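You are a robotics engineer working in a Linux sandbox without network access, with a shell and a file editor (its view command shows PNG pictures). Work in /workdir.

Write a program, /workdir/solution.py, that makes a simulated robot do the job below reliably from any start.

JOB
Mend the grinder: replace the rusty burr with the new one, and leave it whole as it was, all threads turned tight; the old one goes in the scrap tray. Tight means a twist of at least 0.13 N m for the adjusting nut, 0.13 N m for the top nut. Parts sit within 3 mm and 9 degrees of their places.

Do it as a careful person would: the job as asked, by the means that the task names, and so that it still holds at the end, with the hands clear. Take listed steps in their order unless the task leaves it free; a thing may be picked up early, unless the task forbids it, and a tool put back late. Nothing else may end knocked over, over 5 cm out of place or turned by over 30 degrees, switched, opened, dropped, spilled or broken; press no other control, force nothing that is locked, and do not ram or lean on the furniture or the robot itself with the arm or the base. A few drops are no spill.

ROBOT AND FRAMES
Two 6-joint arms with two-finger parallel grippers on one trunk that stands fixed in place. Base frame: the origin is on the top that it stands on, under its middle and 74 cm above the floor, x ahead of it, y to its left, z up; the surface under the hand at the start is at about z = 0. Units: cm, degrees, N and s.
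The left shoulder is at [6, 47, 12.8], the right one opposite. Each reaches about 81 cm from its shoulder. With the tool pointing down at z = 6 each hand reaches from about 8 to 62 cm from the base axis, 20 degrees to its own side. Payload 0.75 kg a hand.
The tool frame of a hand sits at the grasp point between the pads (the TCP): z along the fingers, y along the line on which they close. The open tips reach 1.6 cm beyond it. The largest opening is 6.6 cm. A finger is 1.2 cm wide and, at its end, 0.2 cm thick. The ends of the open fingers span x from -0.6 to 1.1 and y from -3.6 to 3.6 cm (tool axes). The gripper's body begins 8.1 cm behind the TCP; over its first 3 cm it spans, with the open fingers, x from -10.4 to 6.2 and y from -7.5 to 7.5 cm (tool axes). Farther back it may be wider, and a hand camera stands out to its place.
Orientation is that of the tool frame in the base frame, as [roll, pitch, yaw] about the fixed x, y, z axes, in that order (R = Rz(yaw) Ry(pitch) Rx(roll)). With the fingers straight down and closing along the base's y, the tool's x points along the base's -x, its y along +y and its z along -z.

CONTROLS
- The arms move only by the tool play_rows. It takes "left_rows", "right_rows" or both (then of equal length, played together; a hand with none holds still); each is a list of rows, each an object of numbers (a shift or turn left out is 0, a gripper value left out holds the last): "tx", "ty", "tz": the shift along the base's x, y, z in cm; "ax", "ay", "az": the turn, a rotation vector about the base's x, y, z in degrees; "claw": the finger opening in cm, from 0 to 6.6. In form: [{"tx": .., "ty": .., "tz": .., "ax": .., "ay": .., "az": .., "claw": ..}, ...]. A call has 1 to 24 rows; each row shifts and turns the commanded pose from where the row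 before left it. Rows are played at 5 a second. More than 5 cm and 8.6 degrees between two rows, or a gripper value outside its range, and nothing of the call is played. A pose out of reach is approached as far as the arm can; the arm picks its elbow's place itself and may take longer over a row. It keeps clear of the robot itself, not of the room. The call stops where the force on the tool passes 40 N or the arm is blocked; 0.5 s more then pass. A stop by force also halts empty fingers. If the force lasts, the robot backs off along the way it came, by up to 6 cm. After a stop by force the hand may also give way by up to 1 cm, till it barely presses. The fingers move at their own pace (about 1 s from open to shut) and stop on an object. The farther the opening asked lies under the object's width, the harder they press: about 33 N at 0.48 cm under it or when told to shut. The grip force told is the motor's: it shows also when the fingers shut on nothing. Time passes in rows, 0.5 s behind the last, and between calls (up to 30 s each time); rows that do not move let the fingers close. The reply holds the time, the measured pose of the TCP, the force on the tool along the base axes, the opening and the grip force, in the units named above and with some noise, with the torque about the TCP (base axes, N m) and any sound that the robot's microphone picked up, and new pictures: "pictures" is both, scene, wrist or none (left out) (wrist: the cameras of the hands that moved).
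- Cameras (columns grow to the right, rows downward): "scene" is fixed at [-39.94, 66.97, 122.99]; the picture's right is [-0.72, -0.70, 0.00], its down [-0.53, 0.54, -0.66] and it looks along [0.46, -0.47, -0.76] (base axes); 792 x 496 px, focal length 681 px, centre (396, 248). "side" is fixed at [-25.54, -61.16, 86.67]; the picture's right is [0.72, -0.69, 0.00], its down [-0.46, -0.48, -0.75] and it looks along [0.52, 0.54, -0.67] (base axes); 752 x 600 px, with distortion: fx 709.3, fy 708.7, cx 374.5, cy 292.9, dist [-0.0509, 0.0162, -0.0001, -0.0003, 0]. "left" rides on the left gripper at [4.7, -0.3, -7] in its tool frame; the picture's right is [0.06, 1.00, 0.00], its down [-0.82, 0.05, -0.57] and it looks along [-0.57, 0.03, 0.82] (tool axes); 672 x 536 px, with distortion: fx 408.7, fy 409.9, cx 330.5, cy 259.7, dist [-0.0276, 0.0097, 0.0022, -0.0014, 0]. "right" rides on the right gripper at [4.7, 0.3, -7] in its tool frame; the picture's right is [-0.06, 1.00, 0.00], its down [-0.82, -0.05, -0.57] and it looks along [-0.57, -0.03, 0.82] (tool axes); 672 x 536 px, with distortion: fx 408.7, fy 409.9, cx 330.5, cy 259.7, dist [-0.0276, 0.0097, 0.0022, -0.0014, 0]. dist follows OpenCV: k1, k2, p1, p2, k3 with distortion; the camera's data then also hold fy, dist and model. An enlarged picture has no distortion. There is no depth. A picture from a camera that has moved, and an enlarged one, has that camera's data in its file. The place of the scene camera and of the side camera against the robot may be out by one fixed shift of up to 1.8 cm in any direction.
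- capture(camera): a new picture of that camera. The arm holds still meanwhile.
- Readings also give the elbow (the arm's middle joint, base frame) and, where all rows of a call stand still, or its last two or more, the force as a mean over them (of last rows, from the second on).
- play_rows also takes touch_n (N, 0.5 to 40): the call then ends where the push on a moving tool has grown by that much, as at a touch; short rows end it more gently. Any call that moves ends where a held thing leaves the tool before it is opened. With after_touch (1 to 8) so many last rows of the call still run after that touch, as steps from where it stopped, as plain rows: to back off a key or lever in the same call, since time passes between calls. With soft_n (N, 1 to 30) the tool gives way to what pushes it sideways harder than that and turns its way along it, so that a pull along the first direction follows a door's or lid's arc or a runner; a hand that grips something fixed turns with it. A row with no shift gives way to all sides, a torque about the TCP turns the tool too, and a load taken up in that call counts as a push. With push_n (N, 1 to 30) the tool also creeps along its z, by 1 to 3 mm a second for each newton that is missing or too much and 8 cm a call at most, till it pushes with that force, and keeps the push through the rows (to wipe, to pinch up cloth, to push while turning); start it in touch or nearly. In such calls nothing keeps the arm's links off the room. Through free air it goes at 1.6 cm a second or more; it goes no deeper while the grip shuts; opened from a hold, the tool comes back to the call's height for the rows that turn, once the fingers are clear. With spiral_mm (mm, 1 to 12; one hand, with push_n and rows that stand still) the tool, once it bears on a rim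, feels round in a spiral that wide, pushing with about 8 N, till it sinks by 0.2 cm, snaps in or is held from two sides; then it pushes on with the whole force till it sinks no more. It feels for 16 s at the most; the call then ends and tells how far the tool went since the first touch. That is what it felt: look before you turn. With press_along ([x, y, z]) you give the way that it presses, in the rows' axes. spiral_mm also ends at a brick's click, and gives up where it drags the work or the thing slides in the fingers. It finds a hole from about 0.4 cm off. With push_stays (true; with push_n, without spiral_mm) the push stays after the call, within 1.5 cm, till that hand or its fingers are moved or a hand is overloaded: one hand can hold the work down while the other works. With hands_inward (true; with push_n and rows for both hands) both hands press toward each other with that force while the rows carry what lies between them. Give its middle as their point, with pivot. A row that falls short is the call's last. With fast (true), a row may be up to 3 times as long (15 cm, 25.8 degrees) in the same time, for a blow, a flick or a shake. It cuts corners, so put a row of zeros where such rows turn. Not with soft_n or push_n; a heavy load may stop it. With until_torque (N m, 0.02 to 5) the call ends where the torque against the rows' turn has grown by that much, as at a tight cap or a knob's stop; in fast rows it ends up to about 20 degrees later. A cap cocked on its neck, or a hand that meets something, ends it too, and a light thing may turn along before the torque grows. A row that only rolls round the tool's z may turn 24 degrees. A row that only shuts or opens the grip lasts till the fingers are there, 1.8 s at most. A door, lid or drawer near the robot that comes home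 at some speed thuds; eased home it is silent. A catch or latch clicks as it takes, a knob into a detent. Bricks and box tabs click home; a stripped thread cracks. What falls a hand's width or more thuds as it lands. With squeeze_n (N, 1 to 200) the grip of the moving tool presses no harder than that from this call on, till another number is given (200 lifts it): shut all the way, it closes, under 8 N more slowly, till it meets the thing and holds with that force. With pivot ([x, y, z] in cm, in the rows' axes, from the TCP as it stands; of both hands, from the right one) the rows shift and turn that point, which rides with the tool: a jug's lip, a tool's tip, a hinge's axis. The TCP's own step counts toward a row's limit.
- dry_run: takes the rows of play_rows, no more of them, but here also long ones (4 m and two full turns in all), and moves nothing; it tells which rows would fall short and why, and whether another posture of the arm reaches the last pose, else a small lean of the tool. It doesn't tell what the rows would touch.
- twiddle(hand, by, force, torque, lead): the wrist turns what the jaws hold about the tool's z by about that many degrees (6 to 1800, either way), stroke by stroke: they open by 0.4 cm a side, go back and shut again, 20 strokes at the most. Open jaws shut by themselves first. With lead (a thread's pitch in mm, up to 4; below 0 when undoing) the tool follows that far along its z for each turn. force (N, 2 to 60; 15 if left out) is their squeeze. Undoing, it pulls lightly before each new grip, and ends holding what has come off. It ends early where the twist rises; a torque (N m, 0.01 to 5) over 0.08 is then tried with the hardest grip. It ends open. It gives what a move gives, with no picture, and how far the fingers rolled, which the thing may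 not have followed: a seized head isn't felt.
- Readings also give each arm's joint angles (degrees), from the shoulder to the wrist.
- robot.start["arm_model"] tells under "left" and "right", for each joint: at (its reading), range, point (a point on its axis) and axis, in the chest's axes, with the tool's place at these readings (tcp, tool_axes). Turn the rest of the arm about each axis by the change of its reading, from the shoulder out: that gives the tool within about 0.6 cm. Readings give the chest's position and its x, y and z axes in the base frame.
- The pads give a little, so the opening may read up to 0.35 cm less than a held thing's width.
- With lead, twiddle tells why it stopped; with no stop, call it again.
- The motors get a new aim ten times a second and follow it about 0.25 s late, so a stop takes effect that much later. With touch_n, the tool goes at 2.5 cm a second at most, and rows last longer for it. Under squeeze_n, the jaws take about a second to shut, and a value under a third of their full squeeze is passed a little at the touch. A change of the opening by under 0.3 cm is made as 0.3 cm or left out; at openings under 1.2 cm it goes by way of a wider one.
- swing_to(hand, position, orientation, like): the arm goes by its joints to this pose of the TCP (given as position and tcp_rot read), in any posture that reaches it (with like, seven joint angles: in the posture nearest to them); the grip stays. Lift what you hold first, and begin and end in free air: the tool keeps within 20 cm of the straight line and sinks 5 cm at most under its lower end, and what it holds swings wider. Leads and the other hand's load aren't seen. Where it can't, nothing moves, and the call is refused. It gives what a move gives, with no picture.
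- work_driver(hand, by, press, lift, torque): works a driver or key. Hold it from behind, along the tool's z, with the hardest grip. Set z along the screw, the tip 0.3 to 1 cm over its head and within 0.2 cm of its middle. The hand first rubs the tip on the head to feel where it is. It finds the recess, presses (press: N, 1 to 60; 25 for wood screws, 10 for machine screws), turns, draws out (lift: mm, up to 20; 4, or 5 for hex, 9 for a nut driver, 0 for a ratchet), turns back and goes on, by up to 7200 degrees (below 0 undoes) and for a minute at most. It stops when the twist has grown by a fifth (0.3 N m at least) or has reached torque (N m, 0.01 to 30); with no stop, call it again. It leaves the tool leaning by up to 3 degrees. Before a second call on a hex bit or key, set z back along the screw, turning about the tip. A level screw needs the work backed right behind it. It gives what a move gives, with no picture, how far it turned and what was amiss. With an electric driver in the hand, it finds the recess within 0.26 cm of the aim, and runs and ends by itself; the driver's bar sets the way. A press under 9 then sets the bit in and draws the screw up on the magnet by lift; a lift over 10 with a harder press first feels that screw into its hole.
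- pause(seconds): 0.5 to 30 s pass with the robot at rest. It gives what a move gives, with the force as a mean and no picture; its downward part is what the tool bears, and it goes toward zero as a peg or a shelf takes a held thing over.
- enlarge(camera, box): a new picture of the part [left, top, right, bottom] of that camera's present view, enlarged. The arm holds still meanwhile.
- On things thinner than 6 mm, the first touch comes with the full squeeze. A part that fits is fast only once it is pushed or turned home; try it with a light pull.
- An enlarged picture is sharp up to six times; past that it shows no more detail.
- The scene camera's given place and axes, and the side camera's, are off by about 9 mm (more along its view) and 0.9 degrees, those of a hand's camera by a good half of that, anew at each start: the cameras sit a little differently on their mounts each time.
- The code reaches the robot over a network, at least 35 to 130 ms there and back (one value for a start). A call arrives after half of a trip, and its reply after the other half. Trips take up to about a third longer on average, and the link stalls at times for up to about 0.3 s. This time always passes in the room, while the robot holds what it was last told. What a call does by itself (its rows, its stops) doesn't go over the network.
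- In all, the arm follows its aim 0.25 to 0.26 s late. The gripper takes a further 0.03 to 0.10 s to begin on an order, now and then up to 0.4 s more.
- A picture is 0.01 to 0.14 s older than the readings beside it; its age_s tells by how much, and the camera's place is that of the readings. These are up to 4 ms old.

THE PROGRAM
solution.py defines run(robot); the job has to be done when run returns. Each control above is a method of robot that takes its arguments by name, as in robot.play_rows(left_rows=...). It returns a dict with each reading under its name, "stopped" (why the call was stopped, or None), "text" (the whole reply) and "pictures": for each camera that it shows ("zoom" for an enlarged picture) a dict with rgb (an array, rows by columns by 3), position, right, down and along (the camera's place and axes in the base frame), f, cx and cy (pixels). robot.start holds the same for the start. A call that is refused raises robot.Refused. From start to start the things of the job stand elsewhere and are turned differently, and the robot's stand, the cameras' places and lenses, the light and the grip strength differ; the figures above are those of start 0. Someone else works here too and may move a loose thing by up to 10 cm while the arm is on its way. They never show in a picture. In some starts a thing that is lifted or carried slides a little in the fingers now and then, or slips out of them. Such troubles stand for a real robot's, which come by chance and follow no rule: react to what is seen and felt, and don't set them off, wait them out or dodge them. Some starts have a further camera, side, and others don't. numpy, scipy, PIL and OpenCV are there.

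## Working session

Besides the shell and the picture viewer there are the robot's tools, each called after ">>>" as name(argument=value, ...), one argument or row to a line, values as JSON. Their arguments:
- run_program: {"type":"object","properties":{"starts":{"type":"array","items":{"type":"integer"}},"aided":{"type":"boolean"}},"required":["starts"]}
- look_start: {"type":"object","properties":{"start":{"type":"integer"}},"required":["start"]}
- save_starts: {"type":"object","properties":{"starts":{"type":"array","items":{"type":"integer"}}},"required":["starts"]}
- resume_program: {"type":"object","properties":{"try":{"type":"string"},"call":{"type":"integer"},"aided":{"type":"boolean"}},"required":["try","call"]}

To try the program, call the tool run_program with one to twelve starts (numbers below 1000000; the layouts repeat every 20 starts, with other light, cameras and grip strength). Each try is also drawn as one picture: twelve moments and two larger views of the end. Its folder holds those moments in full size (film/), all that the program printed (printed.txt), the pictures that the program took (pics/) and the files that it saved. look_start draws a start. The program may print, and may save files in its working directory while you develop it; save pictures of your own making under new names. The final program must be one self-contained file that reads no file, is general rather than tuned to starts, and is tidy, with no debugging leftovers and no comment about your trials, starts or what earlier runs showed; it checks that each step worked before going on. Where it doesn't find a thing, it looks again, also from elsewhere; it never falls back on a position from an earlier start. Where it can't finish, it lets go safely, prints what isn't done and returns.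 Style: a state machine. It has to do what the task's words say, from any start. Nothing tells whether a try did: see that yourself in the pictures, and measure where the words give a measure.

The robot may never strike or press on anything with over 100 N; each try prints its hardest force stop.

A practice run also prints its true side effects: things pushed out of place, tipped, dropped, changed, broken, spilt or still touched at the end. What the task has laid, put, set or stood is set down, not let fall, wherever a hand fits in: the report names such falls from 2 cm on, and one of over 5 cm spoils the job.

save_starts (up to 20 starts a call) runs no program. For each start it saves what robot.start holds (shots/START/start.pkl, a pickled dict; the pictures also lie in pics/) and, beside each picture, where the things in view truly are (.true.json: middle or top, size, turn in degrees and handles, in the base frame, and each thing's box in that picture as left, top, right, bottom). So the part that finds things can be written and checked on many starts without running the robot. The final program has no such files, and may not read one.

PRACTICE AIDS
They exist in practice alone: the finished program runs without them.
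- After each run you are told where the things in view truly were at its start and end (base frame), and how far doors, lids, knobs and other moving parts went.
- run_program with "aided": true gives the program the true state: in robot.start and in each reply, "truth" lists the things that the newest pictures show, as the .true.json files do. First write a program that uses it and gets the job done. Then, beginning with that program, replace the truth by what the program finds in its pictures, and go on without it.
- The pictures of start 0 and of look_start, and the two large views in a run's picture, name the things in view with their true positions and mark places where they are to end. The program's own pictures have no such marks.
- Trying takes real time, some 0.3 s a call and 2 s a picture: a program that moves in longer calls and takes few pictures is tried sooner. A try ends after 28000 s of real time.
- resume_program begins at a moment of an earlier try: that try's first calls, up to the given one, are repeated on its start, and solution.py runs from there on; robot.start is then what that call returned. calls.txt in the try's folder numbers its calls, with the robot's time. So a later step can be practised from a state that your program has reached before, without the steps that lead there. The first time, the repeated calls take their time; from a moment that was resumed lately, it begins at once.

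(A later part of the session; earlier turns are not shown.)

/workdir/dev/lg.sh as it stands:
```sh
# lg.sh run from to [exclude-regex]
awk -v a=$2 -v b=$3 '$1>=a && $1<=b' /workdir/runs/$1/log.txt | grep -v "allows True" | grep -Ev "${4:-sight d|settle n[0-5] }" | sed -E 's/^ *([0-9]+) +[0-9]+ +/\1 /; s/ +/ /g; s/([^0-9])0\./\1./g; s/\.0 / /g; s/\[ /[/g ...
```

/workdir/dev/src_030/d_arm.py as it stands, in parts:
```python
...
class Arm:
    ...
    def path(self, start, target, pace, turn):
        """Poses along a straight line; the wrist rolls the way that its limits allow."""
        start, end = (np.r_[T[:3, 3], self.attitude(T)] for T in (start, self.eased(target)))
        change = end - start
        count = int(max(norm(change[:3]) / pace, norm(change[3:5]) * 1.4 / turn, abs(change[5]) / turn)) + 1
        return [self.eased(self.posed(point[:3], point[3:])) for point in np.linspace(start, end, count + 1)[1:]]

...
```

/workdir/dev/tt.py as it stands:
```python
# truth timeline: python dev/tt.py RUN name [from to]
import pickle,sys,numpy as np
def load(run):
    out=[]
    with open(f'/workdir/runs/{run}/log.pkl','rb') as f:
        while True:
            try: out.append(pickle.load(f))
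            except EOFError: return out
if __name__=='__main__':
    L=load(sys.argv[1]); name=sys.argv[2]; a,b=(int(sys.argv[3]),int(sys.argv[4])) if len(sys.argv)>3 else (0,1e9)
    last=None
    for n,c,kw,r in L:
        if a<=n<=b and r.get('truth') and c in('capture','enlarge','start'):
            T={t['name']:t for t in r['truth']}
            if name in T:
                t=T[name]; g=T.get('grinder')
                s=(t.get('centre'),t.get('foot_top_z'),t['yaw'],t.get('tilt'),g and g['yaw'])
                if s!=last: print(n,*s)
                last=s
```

>>> run_program(
  starts=[602,606,607,609,611,615],
  aided=true,
)

```text
start 602: the program ran to its end; ended at 1745 s after 1719 calls; force stops 0; side effects: none; picture: runs/031_start602/film.png
truly, at the start (base frame, cm): grinder middle [30.6, 10.3, 9.3], turned -103.0 degrees; burr middle [20.3, -1.6, 1.8], turned -170.0 degrees; hopper cover middle [30.9, 10.2, 12.2], turned -103.0 degrees; locking collar middle [30.9, 10.2, 15.5], turned -103.0 degrees; grinder crank middle [30.0, 6.1, 17.9], turned -103.0 degrees; adjusting nut middle [30.9, 10.2, 14.6], turned -103.0 degrees; top nut middle [30.9, 10.2, 18.4], turned -103.0 degrees; boxmill scrap top [33.5, -12.2, 0.4], turned -135.0 degrees; leaflet middle [58.4, 19.9, 13.3], turned -96.0 degrees
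truly, at the end (base frame, cm): grinder middle [30.9, 10.3, 9.3], turned -106.0 degrees; burr middle [31.1, 10.3, 10.0], turned 163.0 degrees; hopper cover middle [31.1, 10.2, 12.2], turned -110.0 degrees; locking collar middle [31.2, 10.2, 15.5], turned -111.0 degrees; grinder crank middle [29.9, 6.3, 17.9], turned -108.0 degrees; adjusting nut middle [31.2, 10.3, 14.6], turned 6.0 degrees; top nut middle [31.2, 10.3, 18.4], turned -72.0 degrees; rusty burr middle [33.3, -12.7, 2.2], turned 179.0 degrees; boxmill scrap top [33.5, -12.2, 0.4], turned -135.0 degrees; scrap tray middle [33.5, -12.2, 1.1], turned -135.0 degrees
top nut found peak 0.16
adjusting nut found peak 0.30
Trouble: the left arm did not get through (stopped in row 6 (left hand): the torque grew by the amount asked; the commanded pose is now the measured one).
adjusting nut left peak 0.16
top nut left peak 0.20
The grinder is whole with its new burr, both nuts are tight, and the rusty burr is in the tray.

start 606: the program ran to its end; ended at 1814 s after 1780 calls; force stops 0; side effects: none; picture: runs/031_start606/film.png
truly, at the start (base frame, cm): grinder middle [26.0, 5.3, 9.3], turned -78.0 degrees; burr middle [19.4, -29.6, 1.8], turned 109.0 degrees; hopper cover middle [26.3, 5.4, 12.2], turned -78.0 degrees; locking collar middle [26.3, 5.4, 15.5], turned -78.0 degrees; grinder crank middle [27.2, 1.2, 17.9], turned -78.0 degrees; adjusting nut middle [26.3, 5.4, 14.6], turned -78.0 degrees; top nut middle [26.3, 5.4, 18.4], turned -78.0 degrees; boxmill scrap top [31.4, -12.1, 0.4], turned -166.0 degrees; scrap tray middle [31.4, -12.1, 1.1], turned -166.0 degrees; leaflet middle [54.7, 21.2, 13.3], turned -86.0 degrees
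truly, at the end (base frame, cm): grinder middle [26.1, 5.6, 9.3], turned -77.0 degrees; burr middle [26.4, 5.7, 10.0], turned 104.0 degrees; hopper cover middle [26.4, 5.7, 12.2], turned -80.0 degrees; locking collar middle [26.4, 5.7, 15.5], turned -80.0 degrees; grinder crank middle [27.3, 1.5, 17.9], turned -78.0 degrees; adjusting nut middle [26.4, 5.7, 14.6], turned 2.0 degrees; top nut middle [26.4, 5.7, 18.4], turned -46.0 degrees; rusty burr middle [31.6, -11.8, 2.2], turned -60.0 degrees; boxmill scrap top [31.4, -12.1, 0.4], turned -166.0 degrees; leaflet middle [54.7, 21.2, 13.3], turned -86.0 degrees; scrap tray middle [31.4, -12.1, 1.1], turned -166.0 degrees
top nut found peak 0.16
adjusting nut found peak 0.25
Trouble: the right arm did not get through (stopped in row 4 (right hand): the held thing left the tool; the commanded pose is now the measured one).
Trouble: the left arm did not get through (stopped in row 9 (left hand): the torque grew by the amount asked; the commanded pose is now the measured one).
adjusting nut left peak 0.29
top nut left peak 0.21
The grinder is whole with its new burr, both nuts are tight, and the rusty burr is in the tray.

start 607: the program ran to its end; ended at 1698 s after 1515 calls; force stops 0; side effects: none; picture: runs/031_start607/film.png
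truly, at the start (base frame, cm): grinder middle [16.4, 1.1, 9.3], turned -131.0 degrees; burr middle [17.0, -19.6, 1.8], turned 140.0 degrees; hopper cover middle [16.7, 0.9, 12.2], turned -131.0 degrees; locking collar middle [16.7, 0.9, 15.5], turned -131.0 degrees; grinder crank middle [13.9, -2.3, 17.9], turned -131.0 degrees; adjusting nut middle [16.7, 0.9, 14.6], turned -131.0 degrees; top nut middle [16.7, 0.9, 18.4], turned -131.0 degrees; boxmill scrap top [30.0, -20.0, 0.4], turned -90.0 degrees; scrap tray middle [30.0, -20.0, 1.1], turned -90.0 degrees; leaflet middle [47.4, 27.9, 13.3], turned -97.0 degrees
truly, at the end (base frame, cm): grinder middle [16.2, 1.1, 9.3], turned -130.0 degrees; burr middle [16.4, 0.9, 10.0], turned 140.0 degrees; hopper cover middle [16.4, 0.9, 12.2], turned -129.0 degrees; locking collar middle [16.4, 0.9, 15.6], turned -126.0 degrees; grinder crank middle [13.6, -2.4, 17.7], turned -130.0 degrees; adjusting nut middle [16.5, 0.9, 14.6], turned -121.0 degrees; top nut middle [37.7, 36.5, 1.2], turned 7.0 degrees; rusty burr middle [30.4, -19.8, 2.2], turned -30.0 degrees; boxmill scrap top [30.0, -20.0, 0.4], turned -90.0 degrees; leaflet middle [47.4, 27.9, 13.3], turned -97.0 degrees; scrap tray middle [30.0, -20.0, 1.1], turned -90.0 degrees
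top nut found peak 0.18
adjusting nut found peak 0.28
adjusting nut left peak 0.23
Trouble: the top nut is not to be seen on the shaft.
Trouble: the top nut is nowhere to be seen.
Trouble: the top nut is nowhere to be seen.
Not done: the top nut is not on the grinder; the top nut is not tight.

start 609: the program ran to its end; ended at 1655 s after 1686 calls; force stops 0; side effects: none; picture: runs/031_start609/film.png
truly, at the start (base frame, cm): grinder middle [18.9, 16.6, 9.3], turned -135.0 degrees; burr middle [30.0, -8.0, 1.8], turned 172.0 degrees; hopper cover middle [19.1, 16.4, 12.2], turned -135.0 degrees; locking collar middle [19.1, 16.4, 15.5], turned -135.0 degrees; grinder crank middle [16.1, 13.3, 17.9], turned -135.0 degrees; adjusting nut middle [19.1, 16.4, 14.6], turned -135.0 degrees; top nut middle [19.1, 16.4, 18.4], turned -135.0 degrees; boxmill scrap top [25.0, -20.0, 0.4], turned -90.0 degrees; leaflet middle [46.0, 25.9, 13.3], turned -97.0 degrees; scrap tray middle [25.0, -20.0, 1.1], turned -90.0 degrees
truly, at the end (base frame, cm): grinder middle [19.1, 16.6, 9.3], turned -136.0 degrees; burr middle [19.3, 16.4, 10.0], turned 135.0 degrees; hopper cover middle [19.3, 16.4, 12.2], turned -135.0 degrees; locking collar middle [19.3, 16.4, 15.5], turned -137.0 degrees; grinder crank middle [16.3, 13.4, 17.9], turned -135.0 degrees; adjusting nut middle [19.3, 16.4, 14.6], turned -103.0 degrees; top nut middle [19.3, 16.4, 18.4], turned -121.0 degrees; rusty burr middle [25.1, -19.6, 2.2], turned -150.0 degrees; boxmill scrap top [25.0, -20.0, 0.4], turned -90.0 degrees; leaflet middle [46.0, 25.9, 13.3], turned -97.0 degrees; scrap tray middle [25.0, -20.0, 1.1], turned -90.0 degrees
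top nut found peak 0.16
adjusting nut found peak 0.30
Trouble: the left arm did not get through (stopped in row 5 (left hand): the torque grew by the amount asked; the commanded pose is now the measured one).
adjusting nut left peak 0.16
top nut left peak 0.21
The grinder is whole with its new burr, both nuts are tight, and the rusty burr is in the tray.

start 611: the program ran to its end; ended at 1681 s after 1681 calls; force stops 0; side effects: none; picture: runs/031_start611/film.png
truly, at the start (base frame, cm): grinder middle [24.7, 8.1, 9.3], turned -119.0 degrees; burr middle [9.6, -7.2, 1.8], turned 134.0 degrees; hopper cover middle [24.9, 8.0, 12.2], turned -119.0 degrees; locking collar middle [24.9, 8.0, 15.5], turned -119.0 degrees; grinder crank middle [22.9, 4.3, 17.9], turned -119.0 degrees; adjusting nut middle [24.9, 8.0, 14.6], turned -119.0 degrees; top nut middle [24.9, 8.0, 18.4], turned -119.0 degrees; boxmill scrap top [30.0, -20.0, 0.4], turned -90.0 degrees; scrap tray middle [30.0, -20.0, 1.1], turned -90.0 degrees
truly, at the end (base frame, cm): grinder middle [24.5, 8.0, 9.3], turned -120.0 degrees; burr middle [24.7, 7.9, 10.0], turned 151.0 degrees; hopper cover middle [24.8, 7.9, 12.2], turned -127.0 degrees; locking collar middle [24.7, 7.9, 15.5], turned -126.0 degrees; grinder crank middle [22.5, 4.3, 17.9], turned -121.0 degrees; adjusting nut middle [24.7, 7.9, 14.6], turned -54.0 degrees; top nut middle [24.7, 7.9, 18.4], turned -86.0 degrees; rusty burr middle [30.0, -19.8, 2.2], turned -119.0 degrees; boxmill scrap top [30.0, -20.0, 0.4], turned -90.0 degrees; scrap tray middle [30.0, -20.0, 1.1], turned -90.0 degrees; leaflet middle [59.1, 35.5, 13.3], turned -81.0 degrees
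top nut found peak 0.19
adjusting nut found peak 0.27
adjusting nut left peak 0.06
top nut left peak 0.20
The grinder is whole with its new burr, both nuts are tight, and the rusty burr is in the tray.

start 615: the program ran to its end; ended at 1826 s after 1777 calls; force stops 0; side effects: none; picture: runs/031_start615/film.png
truly, at the start (base frame, cm): grinder middle [29.6, 12.0, 9.3], turned -141.0 degrees; burr middle [22.2, -15.7, 1.8], turned 41.0 degrees; hopper cover middle [29.8, 11.7, 12.2], turned -141.0 degrees; locking collar middle [29.8, 11.7, 15.5], turned -141.0 degrees; grinder crank middle [26.5, 9.1, 17.9], turned -141.0 degrees; adjusting nut middle [29.8, 11.7, 14.6], turned -141.0 degrees; top nut middle [29.8, 11.7, 18.4], turned -141.0 degrees; boxmill scrap top [36.0, -12.2, 0.4], turned 112.0 degrees; leaflet middle [61.8, 20.2, 13.3], turned -86.0 degrees; scrap tray middle [36.0, -12.2, 1.1], turned 112.0 degrees
truly, at the end (base frame, cm): grinder middle [29.6, 11.9, 9.3], turned -142.0 degrees; burr middle [29.8, 11.8, 10.0], turned 38.0 degrees; hopper cover middle [29.8, 11.8, 12.2], turned -141.0 degrees; locking collar middle [29.8, 11.7, 15.5], turned -145.0 degrees; grinder crank middle [26.5, 9.1, 17.9], turned -142.0 degrees; adjusting nut middle [29.8, 11.7, 14.6], turned 30.0 degrees; top nut middle [29.8, 11.7, 18.4], turned -138.0 degrees; rusty burr middle [36.1, -11.9, 2.2], turned 150.0 degrees; boxmill scrap top [36.0, -12.2, 0.4], turned 112.0 degrees; scrap tray middle [36.0, -12.2, 1.1], turned 112.0 degrees
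top nut found peak 0.16
adjusting nut found peak 0.29
adjusting nut left peak 0.19
top nut left peak 0.17
The grinder is whole with its new burr, both nuts are tight, and the rusty burr is in the tray.
```

```bash
cd /workdir; for r in runs/031_*; do echo $r; grep -hE "## probe adj|tighten True" $r/log.txt | awk '/tighten/{printf "   %s tighten idle %s ...", $1,$6; for(i=NF-13;i<=NF;i++) if(i>7) printf " %s",$i; print ""; next}{print substr($0,1,190)}' | head -4; done
```

```text
runs/031_start602
 351  387 ## probe adjusting nut found y0 1 0.27@0 0.33@2 0.14@4 0.02@7 0.05@9 0.06@11 0.05@13 0.02@15 0.06@17 0.03@20 0.02@21 0.04@24 0.03@26 0.02@27 0.06@30 0.01@32 0.04@33 0.05@35 0.03@37
   1059 tighten idle -0.01 ... 0.02 0.05 0.04 0.03 0.05 0.05 -0.02 -0.01 0.04 -0.01 0.30 0.31 0.30 0.29
1095 1133 ## probe adjusting nut left y0 113 0.23@1 0.08@4 0.00@6 0.03@8 0.07@10 0.06@13 0.02@14 0.05@16 0.03@18 0.05@20 0.04@22 0.00@24 0.03@26 0.04@28 0.04@30 0.06@32 0.02@34 0.01@36 0.04@
   1127 tighten idle 0.03 ... 0.03 0.06 0.00 0.03 -0.02 0.00 0.18 0.14 0.11 0.13 0.29 0.27 0.23 0.23
runs/031_start606
 358  405 ## probe adjusting nut found y0 0 0.25@0 0.26@2 0.17@4 0.04@7 0.03@9 0.02@11 0.04@13 0.05@15 0.02@18 -0.02@19 0.03@21 0.08@23 0.02@25 0.03@27 0.03@29 0.06@31 0.09@33 0.02@35 0.04@3
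   1136 tighten idle 0.00 ... 0.02 0.01 0.03 -0.01 0.06 0.04 0.12 0.07 0.04 0.06 0.49 0.47 0.43 0.41
1186 1244 ## probe adjusting nut left y0 79 0.25@0 0.32@2 0.10@5 0.02@7 -0.01@10 0.03@12 0.05@14 0.06@16 0.05@18 0.08@20 0.04@22 0.02@24 0.01@26 -0.00@28 0.05@30 0.02@32 0.05@34 0.02@36 0.04
   1216 tighten idle -0.02 ... -0.03 -0.01 0.03 0.06 0.03 0.00 0.05 0.01 0.01 0.06 0.38 0.29 0.35 0.29
runs/031_start607
 349  392 ## probe adjusting nut found y0 1 0.27@0 0.28@2 0.09@1 0.26@2 0.23@0 0.26@0 0.31@0 0.24@0 0.24@0 0.16@0 0.05@0 0.19@0 0.30@0 0.23@3 0.08@6 0.01@8 0.03@10 0.08@12 0.05@14 0.02@16 0.
   1042 tighten idle -0.01 ... 0.02 0.04 0.03 0.03 0.05 0.01 0.06 0.07 0.06 0.05 0.37 0.38 0.38 0.30
1093 1098 ## probe adjusting nut left y0 9 0.27@0 0.20@2 0.02@5 0.06@7 0.03@9 0.04@11 0.02@13 0.02@15 0.03@17 0.03@19 -0.01@21 0.03@23 0.04@26 0.05@27 0.05@29 0.06@31 0.05@33 0.03@35 0.01@38
   1123 tighten idle 0.02 ... 0.04 0.04 0.03 0.00 0.01 0.05 0.04 0.06 0.37 0.37 0.37 0.34
runs/031_start609
 341  384 ## probe adjusting nut found y0 1 0.13@0 0.21@0 0.28@0 0.33@0 0.28@2 0.11@5 0.01@7 0.04@9 0.04@11 -0.00@14 0.04@15 0.03@18 0.01@19 0.06@21 0.04@24 0.04@25 0.04@28 0.05@29 0.03@31 0
   1053 tighten idle 0.01 ... 0.06 0.07 0.05 0.02 0.00 0.04 0.03 0.05 0.03 0.03 0.28 0.27 0.25 0.27
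1088 1095 ## probe adjusting nut left y0 34 0.22@0 0.09@3 0.04@5 0.03@7 0.07@9 0.06@11 0.04@13 0.03@15 0.04@17 0.01@19 0.04@21 0.02@23 0.02@25 0.02@27 0.05@29 0.05@31 0.02@33 0.01@35 0.02@37
   1119 tighten idle -0.01 ... 0.01 0.02 0.03 0.04 0.03 0.03 0.01 0.02 0.29 0.28 0.26 0.27
runs/031_start611
 352  401 ## probe adjusting nut found y0 1 0.27@0 0.27@2 0.14@5 0.03@7 0.07@9 0.06@11 0.06@13 0.05@15 0.04@17 0.07@19 0.04@21 0.04@23 0.03@25 0.02@27 0.01@29 0.05@31 -0.02@33 0.04@35 0.04@3
   1014 tighten idle 0.00 ... 0.00 0.03 0.04 0.04 0.03 0.04 0.02 0.00 0.01 0.06 0.20 0.21 0.19 0.20
1061 1094 ## probe adjusting nut left y0 69 0.10@1 0.02@4 0.04@6 0.02@8 0.07@10 0.01@12 0.03@14 0.01@16 0.02@18 0.03@20 0.05@21 0.05@24 0.07@25 0.03@28 0.04@30 0.01@32 0.02@33 0.02@35 0.02@3
   1092 tighten idle 0.00 ... 0.02 0.06 0.07 0.00 0.00 0.01 -0.01 0.02 0.24 0.27 0.26 0.25
runs/031_start615
 352  410 ## probe adjusting nut found y0 0 0.33@0 0.25@2 0.09@5 0.05@8 0.03@10 0.01@12 0.03@14 0.02@15 0.03@17 0.03@20 0.05@22 0.02@24 0.07@26 0.04@28 0.01@30 0.01@32 0.02@34 0.02@36 0.03@3
   1081 tighten idle 0.00 ... 0.02 0.02 0.02 0.02 0.02 0.04 0.19 0.18 0.15 0.14 0.29 0.28 0.30 0.28
1128 1186 ## probe adjusting nut left y0 173 0.19@0 0.06@0 0.04@0 0.15@0 0.24@0 0.07@4 0.08@6 0.04@7 0.03@10 0.03@12 0.05@14 0.04@16 0.03@18 0.05@20 -0.02@21 0.02@24 0.04@25 0.01@28 0.04@29 
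   1172 tighten idle 0.00 ... 0.09 0.01 0.05 0.05 0.05 0.03 0.20 0.18 0.21 0.19 0.33 0.33 0.32 0.32
```

```bash
cd /workdir && for r in runs/031_*; do echo $r; grep -hE "## probe top" $r/log.txt | cut -c1-230; done; grep -n "fit_on top nut" runs/031_start607/log.txt
```

```text
runs/031_start602
  82  101 ## probe top nut found y0 0 0.16@1 0.16@3 0.15@5 0.14@7 0.13@10 0.10@11 0.05@14 0.07@16 0.07@18 0.05@20 0.03@22 0.05@24 0.04@26 0.07@28 0.05@30 0.04@32 0.03@34 0.06@36 0.02@38 0.03@40 0.03@42 0.02@44 0.04@46 0.03@48
1538 1561 ## probe top nut left y0 39 0.19@0 0.20@1 0.16@3 0.11@6 0.11@8 0.11@10 0.10@12 0.06@14 0.09@16 0.05@18 0.10@20 0.05@22 0.07@24 0.05@26 0.06@28 0.06@30 0.03@32 0.03@34 0.05@37 0.03@38 0.03@40 0.03@42 0.08@44 0.06@46
runs/031_start606
  77  116 ## probe top nut found y0 0 0.17@0 0.16@2 0.11@5 0.09@6 0.07@9 0.08@11 0.05@13 0.06@15 0.04@17 0.02@19 0.05@21 0.08@23 0.02@25 0.02@27 0.05@29 0.03@31 0.03@33 0.01@35 0.02@37 0.01@39 0.04@41 0.02@43 0.01@45 0.04@47
1604 1638 ## probe top nut left y0 35 0.16@0 0.06@0 0.12@0 0.21@1 0.17@3 0.13@5 0.13@7 0.22@8 0.21@10 0.17@12 0.15@14 0.12@17 0.07@19 0.05@21 0.08@23 0.05@25 0.07@27 0.02@29 0.04@31 0.08@33 0.04@35 0.04@37 0.05@39 0.05@41
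runs/031_start607
  79  120 ## probe top nut found y0 0 0.18@1 0.18@3 0.14@5 0.16@7 0.08@9 0.08@11 0.10@13 0.12@15 0.08@18 0.03@19 0.04@22 0.04@23 0.05@25 0.01@28 0.04@30 0.04@32 0.04@34 0.03@36 0.05@38 0.03@40 0.01@42 0.04@44 0.00@46 -0.01@48
runs/031_start609
  77  112 ## probe top nut found y0 0 0.10@1 0.18@1 0.14@2 0.15@4 0.08@6 0.10@9 0.10@11 0.07@13 0.07@15 0.03@17 0.05@19 0.05@21 0.02@23 0.02@25 0.04@27 0.02@29 0.04@31 0.05@33 0.09@35 0.06@37 0.03@39 0.06@41 0.03@43 0.08@45
1523 1494 ## probe top nut left y0 17 0.21@1 0.21@3 0.18@5 0.16@7 0.16@9 0.11@12 0.09@13 0.12@16 0.05@18 0.05@20 0.05@22 0.04@24 0.05@26 0.02@28 0.05@30 0.04@32 0.06@34 0.05@36 0.03@38 0.03@40 0.04@42 0.06@44 0.05@46 0.04@48
runs/031_start611
  78  119 ## probe top nut found y0 0 0.17@1 0.20@3 0.13@5 0.10@7 0.11@9 0.07@11 0.12@13 0.09@16 0.07@18 0.10@20 0.08@22 0.05@24 0.05@26 0.06@28 0.05@30 0.02@32 0.04@34 0.02@36 0.04@38 0.06@40 0.04@42 0.02@44 0.05@46 0.03@48
1484 1485 ## probe top nut left y0 41 0.22@0 0.18@2 0.13@4 0.16@6 0.10@9 0.14@10 0.09@13 0.07@15 0.06@17 0.03@19 0.09@21 0.05@23 0.04@25 0.07@27 0.06@29 0.06@31 0.03@33 0.03@35 0.07@37 0.01@39 0.01@41 0.00@43 0.02@45 0.05@47
runs/031_start615
  79  119 ## probe top nut found y0 0 0.16@0 0.17@2 0.12@5 0.13@7 0.11@9 0.09@11 0.09@13 0.06@15 0.07@17 0.05@19 0.07@21 0.04@23 0.05@25 0.05@27 0.05@29 0.03@31 0.01@34 -0.01@35 0.00@38 0.03@39 0.02@42 0.01@44 0.05@46 0.02@48
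1610 1648 ## probe top nut left y0 4 0.17@0 0.17@3 0.14@5 0.16@7 0.14@9 0.12@11 0.09@13 0.10@16 0.04@18 0.07@19 0.06@21 0.08@24 0.05@26 0.02@28 0.03@30 0.03@32 -0.02@34 0.04@36 0.02@38 0.03@40 0.02@42 0.05@44 0.05@46 0.02@48
461:1250 1238 == fit_on top nut
```

```bash
cd /workdir; W=200 bash dev/lg.sh 031_start607 1215 1345 | head -70; python - <<'P'
import sys; sys.path.insert(0,'dev')
from tt import load
L=load('031_start607')
for n,c,kw,r in L[1255:1312]:
    T={t['name']:t for t in r.get('truth') or []}
    t=T.get('top nut')
    print(n,c,r.get('left_position'),r.get('left_opening'),r.get('left_wrist_force'),t and (t['centre'],t['foot_top_z'],t['tilt']),r.get('stopped') or '',r.get('sound') or '')
P
```

```text
1224 creep False to 16.02 [.04 .62 .46] Fz 0 1 1 0 1 1 -0 1 0 0 5 5 11 Fxy [-.2 -1.3] 
1227 gauge crank 16.13 T[[13.7, -2.4] z15.2 y-131 t6] .90/194 .90/194
1227 -- fit_on left grinder [16.82 .9 229.71] T[[16.2, 1.1] z y-130 t0] 
1227 == pick_up top nut
1233 spot top nut r2 .92 roll None [22.04 17.92 -.4] y-89 t d[.08 .06 -.05 .38] T[[21.7, 18.0] z y-50 t0] .92/50
1240 creep to .84 [.08 .04 .63] Fz 2 2 2 1 Fxy [-.2 .4] 
1241 spot top nut r2 .6944444444444444 roll None [22.05 17.93 -.25] y-88 t d[-.01 .01 .15 1.28] T[[21.7, 18.0] z y-50 t0] .69/72
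1247 settle n6 [.09 .09 .88] 
1248 close w2.40 g26 F[-.2 5.6 11.7] roll 4 
1250 hold d[. . . -. . .] on [-16.48 -7.28 2.08] y43 t1 T[[22.2, 18.6] z2.3 y-45 t1] .26/58 .39/54
1250 -- pick_up left grinder [16.82 .9 229.71] T[[16.2, 1.1] z y-130 t0] 
1250 == fit_on top nut
1255 hold d[. . . -. . .] on [.14 .42 20.75] y30 t.3 T[[17.3, .9] z21 y-58 t1] .32/57 .44/52
1259 hold! d[. . . -. . .] on [.09 -.03 19.15] y29 t.1 T[[17.0, 1.3] z19.3 y-59 t0] .28/57 .46/65
1266 settle n7 [.04 .05 .43] 
1271 creep False to 18.33 [.06 .93 1.15] Fz 2 1 4 6 12 Fxy [1.4 -3.2] 
1274 gauge top nut False 18.33 T[[32.3, 26.2] z-.4 y-16 t124] .03/61 .07/56
1274 -- fit_on left Trouble('the top nut is not to be seen on the shaft') grinder [16.83 .88 229.53] T[[16.2, 1.1] z y-130 t0] 
1274 == recover top nut
1280 creep to 21.84 [.17 1.06 1.7] Fz -3 -0 -2 -3 Fxy [-1.8 5.8] 
1280 -- recover left grinder [16.83 .88 229.53] T[[16.2, 1.1] z y-130 t0] 
1280 == take_stock top nut
1285 gauge top nut False 18.33 T[[37.7, 36.5] z-.3 y7 t88] .05/42 .23/40
1289 gauge top nut False 18.33 T[[37.7, 36.5] z-.3 y7 t88] .07/40 .13/38
1294 gauge top nut False 18.33 T[[37.7, 36.5] z-.3 y7 t88] .06/33 .15/34
1294 -- take_stock left grinder [16.87 .81 229.91] T[[16.2, 1.1] z y-130 t0] 
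1294 == search crank
1299 spot top nut r4 0 roll 0 [16.87 .81 .] y-130 t d[. . . -.] T[[37.7, 36.5] z-.3 y7 t88] -
1300 spot top nut r4 0 roll 0 [16.87 .81 .] y-130 t d[. . . -.] T[[37.7, 36.5] z-.3 y7 t88] -
1304 spot top nut r4 0 roll 0 [16.87 .81 .] y-130 t d[. . . -.] T[[37.7, 36.5] z-.3 y7 t88] -
1309 spot top nut r4 0 roll 0 [16.87 .81 .] y-130 t d[. . . -.] T[[37.7, 36.5] z-.3 y7 t88] -
1310 spot top nut r4 0 roll 0 [16.87 .81 .] y-130 t d[. . . -.] T[[37.7, 36.5] z-.3 y7 t88] -
1315 spot top nut r4 0 roll 0 [16.87 .81 .] y-130 t d[. . . -.] T[[37.7, 36.5] z-.3 y7 t88] -
1316 spot top nut r4 0 roll 0 [16.87 .81 .] y-130 t d[. . . -.] T[[37.7, 36.5] z-.3 y7 t88] -
1320 spot top nut r4 0 roll 0 [16.87 .81 .] y-130 t d[. . . -.] T[[37.7, 36.5] z-.3 y7 t88] -
1325 spot top nut r4 0 roll 0 [16.87 .81 .] y-130 t d[. . . -.] T[[37.7, 36.5] z-.3 y7 t88] -
1330 spot top nut r4 0 roll 0 [16.87 .81 .] y-130 t d[. . . -.] T[[37.7, 36.5] z-.3 y7 t88] -
1331 spot top nut r4 0 roll 0 [16.87 .81 .] y-130 t d[. . . -.] T[[37.7, 36.5] z-.3 y7 t88] -
1332 spot top nut r4 0 roll 0 [16.87 .81 .] y-130 t d[. . . -.] T[[37.7, 36.5] z-.3 y7 t88] -
1333 spot top nut r4 0 roll 0 [16.87 .81 .] y-130 t d[. . . -.] T[[37.7, 36.5] z-.3 y7 t88] -
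1341 spot top nut r4 0 roll 0 [16.87 .81 .] y-130 t d[. . . -.] T[[37.7, 36.5] z-.3 y7 t88] -
1342 spot top nut r4 0 roll 0 [16.87 .81 .] y-130 t d[. . . -.] T[[37.7, 36.5] z-.3 y7 t88] -
1343 spot top nut r4 0 roll 0 [16.87 .81 .] y-130 t d[. . . -.] T[[37.7, 36.5] z-.3 y7 t88] -
1255 capture None None None ([17.3, 0.9, 22.0], [21.0, 23.0], 1)  
1256 play_rows [17.72, 0.88, 21.34] 2.4 [1.7, -8.6, 1.4] ([17.2, 1.3, 20.9], [19.9, 21.9], 0)  
1257 play_rows [17.51, 0.83, 20.86] 2.4 [1.3, -7.5, 0.8] ([17.0, 1.2, 20.4], [19.4, 21.4], 0)  
1258 capture None None None ([17.0, 1.2, 20.4], [19.4, 21.4], 0)  
1259 capture None None None ([17.0, 1.3, 20.3], [19.3, 21.3], 0)  
1260 play_rows [17.6, 0.92, 20.57] 2.4 [1.6, -6.9, 1.4] ([17.1, 1.3, 20.2], [19.2, 21.2], 0)  
1261 play_rows [17.62, 0.94, 20.7] 2.4 [0.7, -3.5, -2.5] ([17.1, 1.4, 20.3], [19.3, 21.3], 0)  
1262 play_rows [17.59, 0.95, 20.8] 2.4 [-0.3, -1.9, -0.4] ([17.1, 1.3, 20.4], [19.4, 21.4], 0)  
1263 play_rows [17.6, 0.83, 21.06] 2.4 [-1.0, 4.9, -3.4] ([17.1, 1.2, 20.6], [19.6, 21.6], 0)  
1264 play_rows [17.57, 0.83, 21.06] 2.4 [0.3, -0.5, 1.2] ([17.0, 1.2, 20.6], [19.6, 21.6], 0)  
1265 play_rows [17.54, 0.94, 20.72] 2.4 [-1.1, 3.1, -1.2] ([17.0, 1.4, 20.3], [19.3, 21.3], 1)  
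1266 play_rows [17.59, 0.92, 20.76] 2.4 [-1.0, 4.3, -1.5] ([17.0, 1.3, 20.3], [19.3, 21.4], 1)  
1267 play_rows [17.62, 0.78, 20.64] 2.4 [1.1, -6.2, 1.6] ([17.1, 1.2, 20.2], [19.2, 21.2], 0)  
1268 play_rows [17.63, 0.84, 20.1] 2.4 [1.2, -7.0, 0.6] ([17.1, 1.3, 19.7], [18.7, 20.7], 0)  
1269 play_rows [17.62, 0.86, 20.05] 2.4 [1.9, -6.9, 3.6] ([17.1, 1.3, 19.6], [18.6, 20.6], 0)  
1270 play_rows [17.62, 0.87, 20.05] 2.4 [1.8, -6.2, 5.7] ([17.1, 1.3, 19.6], [18.6, 20.6], 1)  
1271 play_rows [17.63, 0.89, 20.05] 2.4 [1.4, -3.2, 12.5] ([17.1, 1.3, 19.6], [18.6, 20.6], 0)  
1272 play_rows [17.57, 1.0, 20.08] 2.38 [0.1, 2.2, -1.4] ([17.1, 1.4, 19.7], [18.7, 20.7], 0)  
1273 play_rows [17.67, 0.89, 20.07] 3.89 [0.6, -4.8, 0.8] ([30.4, 23.4, 2.1], [0.4, 3.7], 79)  
1274 capture None None None ([32.3, 26.2, 1.3], [-0.4, 3.0], 124)  
1275 swing_to [17.66, 0.88, 19.78] 3.89 [0.3, 0.4, 0.9] ([37.7, 36.5, 1.2], [-0.3, 2.8], 88)  
1276 play_rows [17.69, 0.9, 19.76] 5.3 [0.4, -0.8, 1.8] ([37.7, 36.5, 1.2], [-0.3, 2.8], 88)  
1277 play_rows [17.67, 0.98, 19.74] 5.3 [-0.6, 6.4, -3.4] ([37.7, 36.5, 1.2], [-0.3, 2.8], 88)  
1278 play_rows [17.64, 0.94, 21.38] 5.3 [1.2, -1.3, -0.2] ([37.7, 36.5, 1.2], [-0.3, 2.8], 88)  
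1279 play_rows [17.64, 0.95, 22.46] 5.3 [-2.0, 6.4, -2.0] ([37.7, 36.5, 1.2], [-0.3, 2.8], 88)  
1280 play_rows [17.75, 0.72, 22.67] 5.3 [-1.8, 5.8, -3.0] ([37.7, 36.5, 1.2], [-0.3, 2.8], 88)  
1281 dry_run None None None ([37.7, 36.5, 1.2], [-0.3, 2.8], 88)  
1282 play_rows [17.77, 0.62, 24.72] 5.3 [-1.8, 6.2, -4.1] ([37.7, 36.5, 1.2], [-0.3, 2.8], 88)  
1283 play_rows [21.14, 3.37, 25.18] 5.3 [2.2, -7.9, 2.7] ([37.7, 36.5, 1.2], [-0.3, 2.8], 88)  
1284 capture None None None ([37.7, 36.5, 1.2], [-0.3, 2.8], 88)  
1285 capture None None None ([37.7, 36.5, 1.2], [-0.3, 2.8], 88)  
1286 dry_run None None None ([37.7, 36.5, 1.2], [-0.3, 2.8], 88)  
1287 play_rows [11.63, 1.71, 26.02] 5.3 [-1.1, 6.5, -3.4] ([37.7, 36.5, 1.2], [-0.3, 2.8], 88)  
1288 capture None None None ([37.7, 36.5, 1.2], [-0.3, 2.8], 88)  
1289 capture None None None ([37.7, 36.5, 1.2], [-0.3, 2.8], 88)  
1290 dry_run None None None ([37.7, 36.5, 1.2], [-0.3, 2.8], 88)  
1291 play_rows [11.57, 1.62, 28.42] 5.3 [0.4, 6.5, -3.8] ([37.7, 36.5, 1.2], [-0.3, 2.8], 88)  
1292 play_rows [15.5, 8.69, 28.95] 5.3 [0.9, -5.4, 2.8] ([37.7, 36.5, 1.2], [-0.3, 2.8], 88)  
1293 capture None None None ([37.7, 36.5, 1.2], [-0.3, 2.8], 88)  
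1294 capture None None None ([37.7, 36.5, 1.2], [-0.3, 2.8], 88)  
1295 dry_run None None None ([37.7, 36.5, 1.2], [-0.3, 2.8], 88)  
1296 play_rows [15.44, 8.87, 30.74] 5.3 [-0.8, 4.6, -3.7] ([37.7, 36.5, 1.2], [-0.3, 2.8], 88)  
1297 play_rows [21.01, 3.5, 30.55] 5.3 [-2.0, 7.2, -4.8] ([37.7, 36.5, 1.2], [-0.3, 2.8], 88)  
1298 capture None None None ([37.7, 36.5, 1.2], [-0.3, 2.8], 88)  
1299 enlarge None None None ([37.7, 36.5, 1.2], [-0.3, 2.8], 88)  
1300 enlarge None None None ([37.7, 36.5, 1.2], [-0.3, 2.8], 88)  
1301 dry_run None None None ([37.7, 36.5, 1.2], [-0.3, 2.8], 88)  
1302 play_rows [11.62, 1.45, 30.6] 5.3 [-0.1, 1.1, 1.1] ([37.7, 36.5, 1.2], [-0.3, 2.8], 88)  
1303 capture None None None ([37.7, 36.5, 1.2], [-0.3, 2.8], 88)  
1304 enlarge None None None ([37.7, 36.5, 1.2], [-0.3, 2.8], 88)  
1305 dry_run None None None ([37.7, 36.5, 1.2], [-0.3, 2.8], 88)  
1306 play_rows [11.66, 1.27, 33.06] 5.3 [0.5, -2.4, -0.7] ([37.7, 36.5, 1.2], [-0.3, 2.8], 88)  
1307 play_rows [15.28, 8.76, 34.42] 5.3 [1.7, -5.5, 2.5] ([37.7, 36.5, 1.2], [-0.3, 2.8], 88)  
1308 capture None None None ([37.7, 36.5, 1.2], [-0.3, 2.8], 88)  
1309 enlarge None None None ([37.7, 36.5, 1.2], [-0.3, 2.8], 88)  
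1310 enlarge None None None ([37.7, 36.5, 1.2], [-0.3, 2.8], 88)  
1311 dry_run None None None ([37.7, 36.5, 1.2], [-0.3, 2.8], 88)  
```

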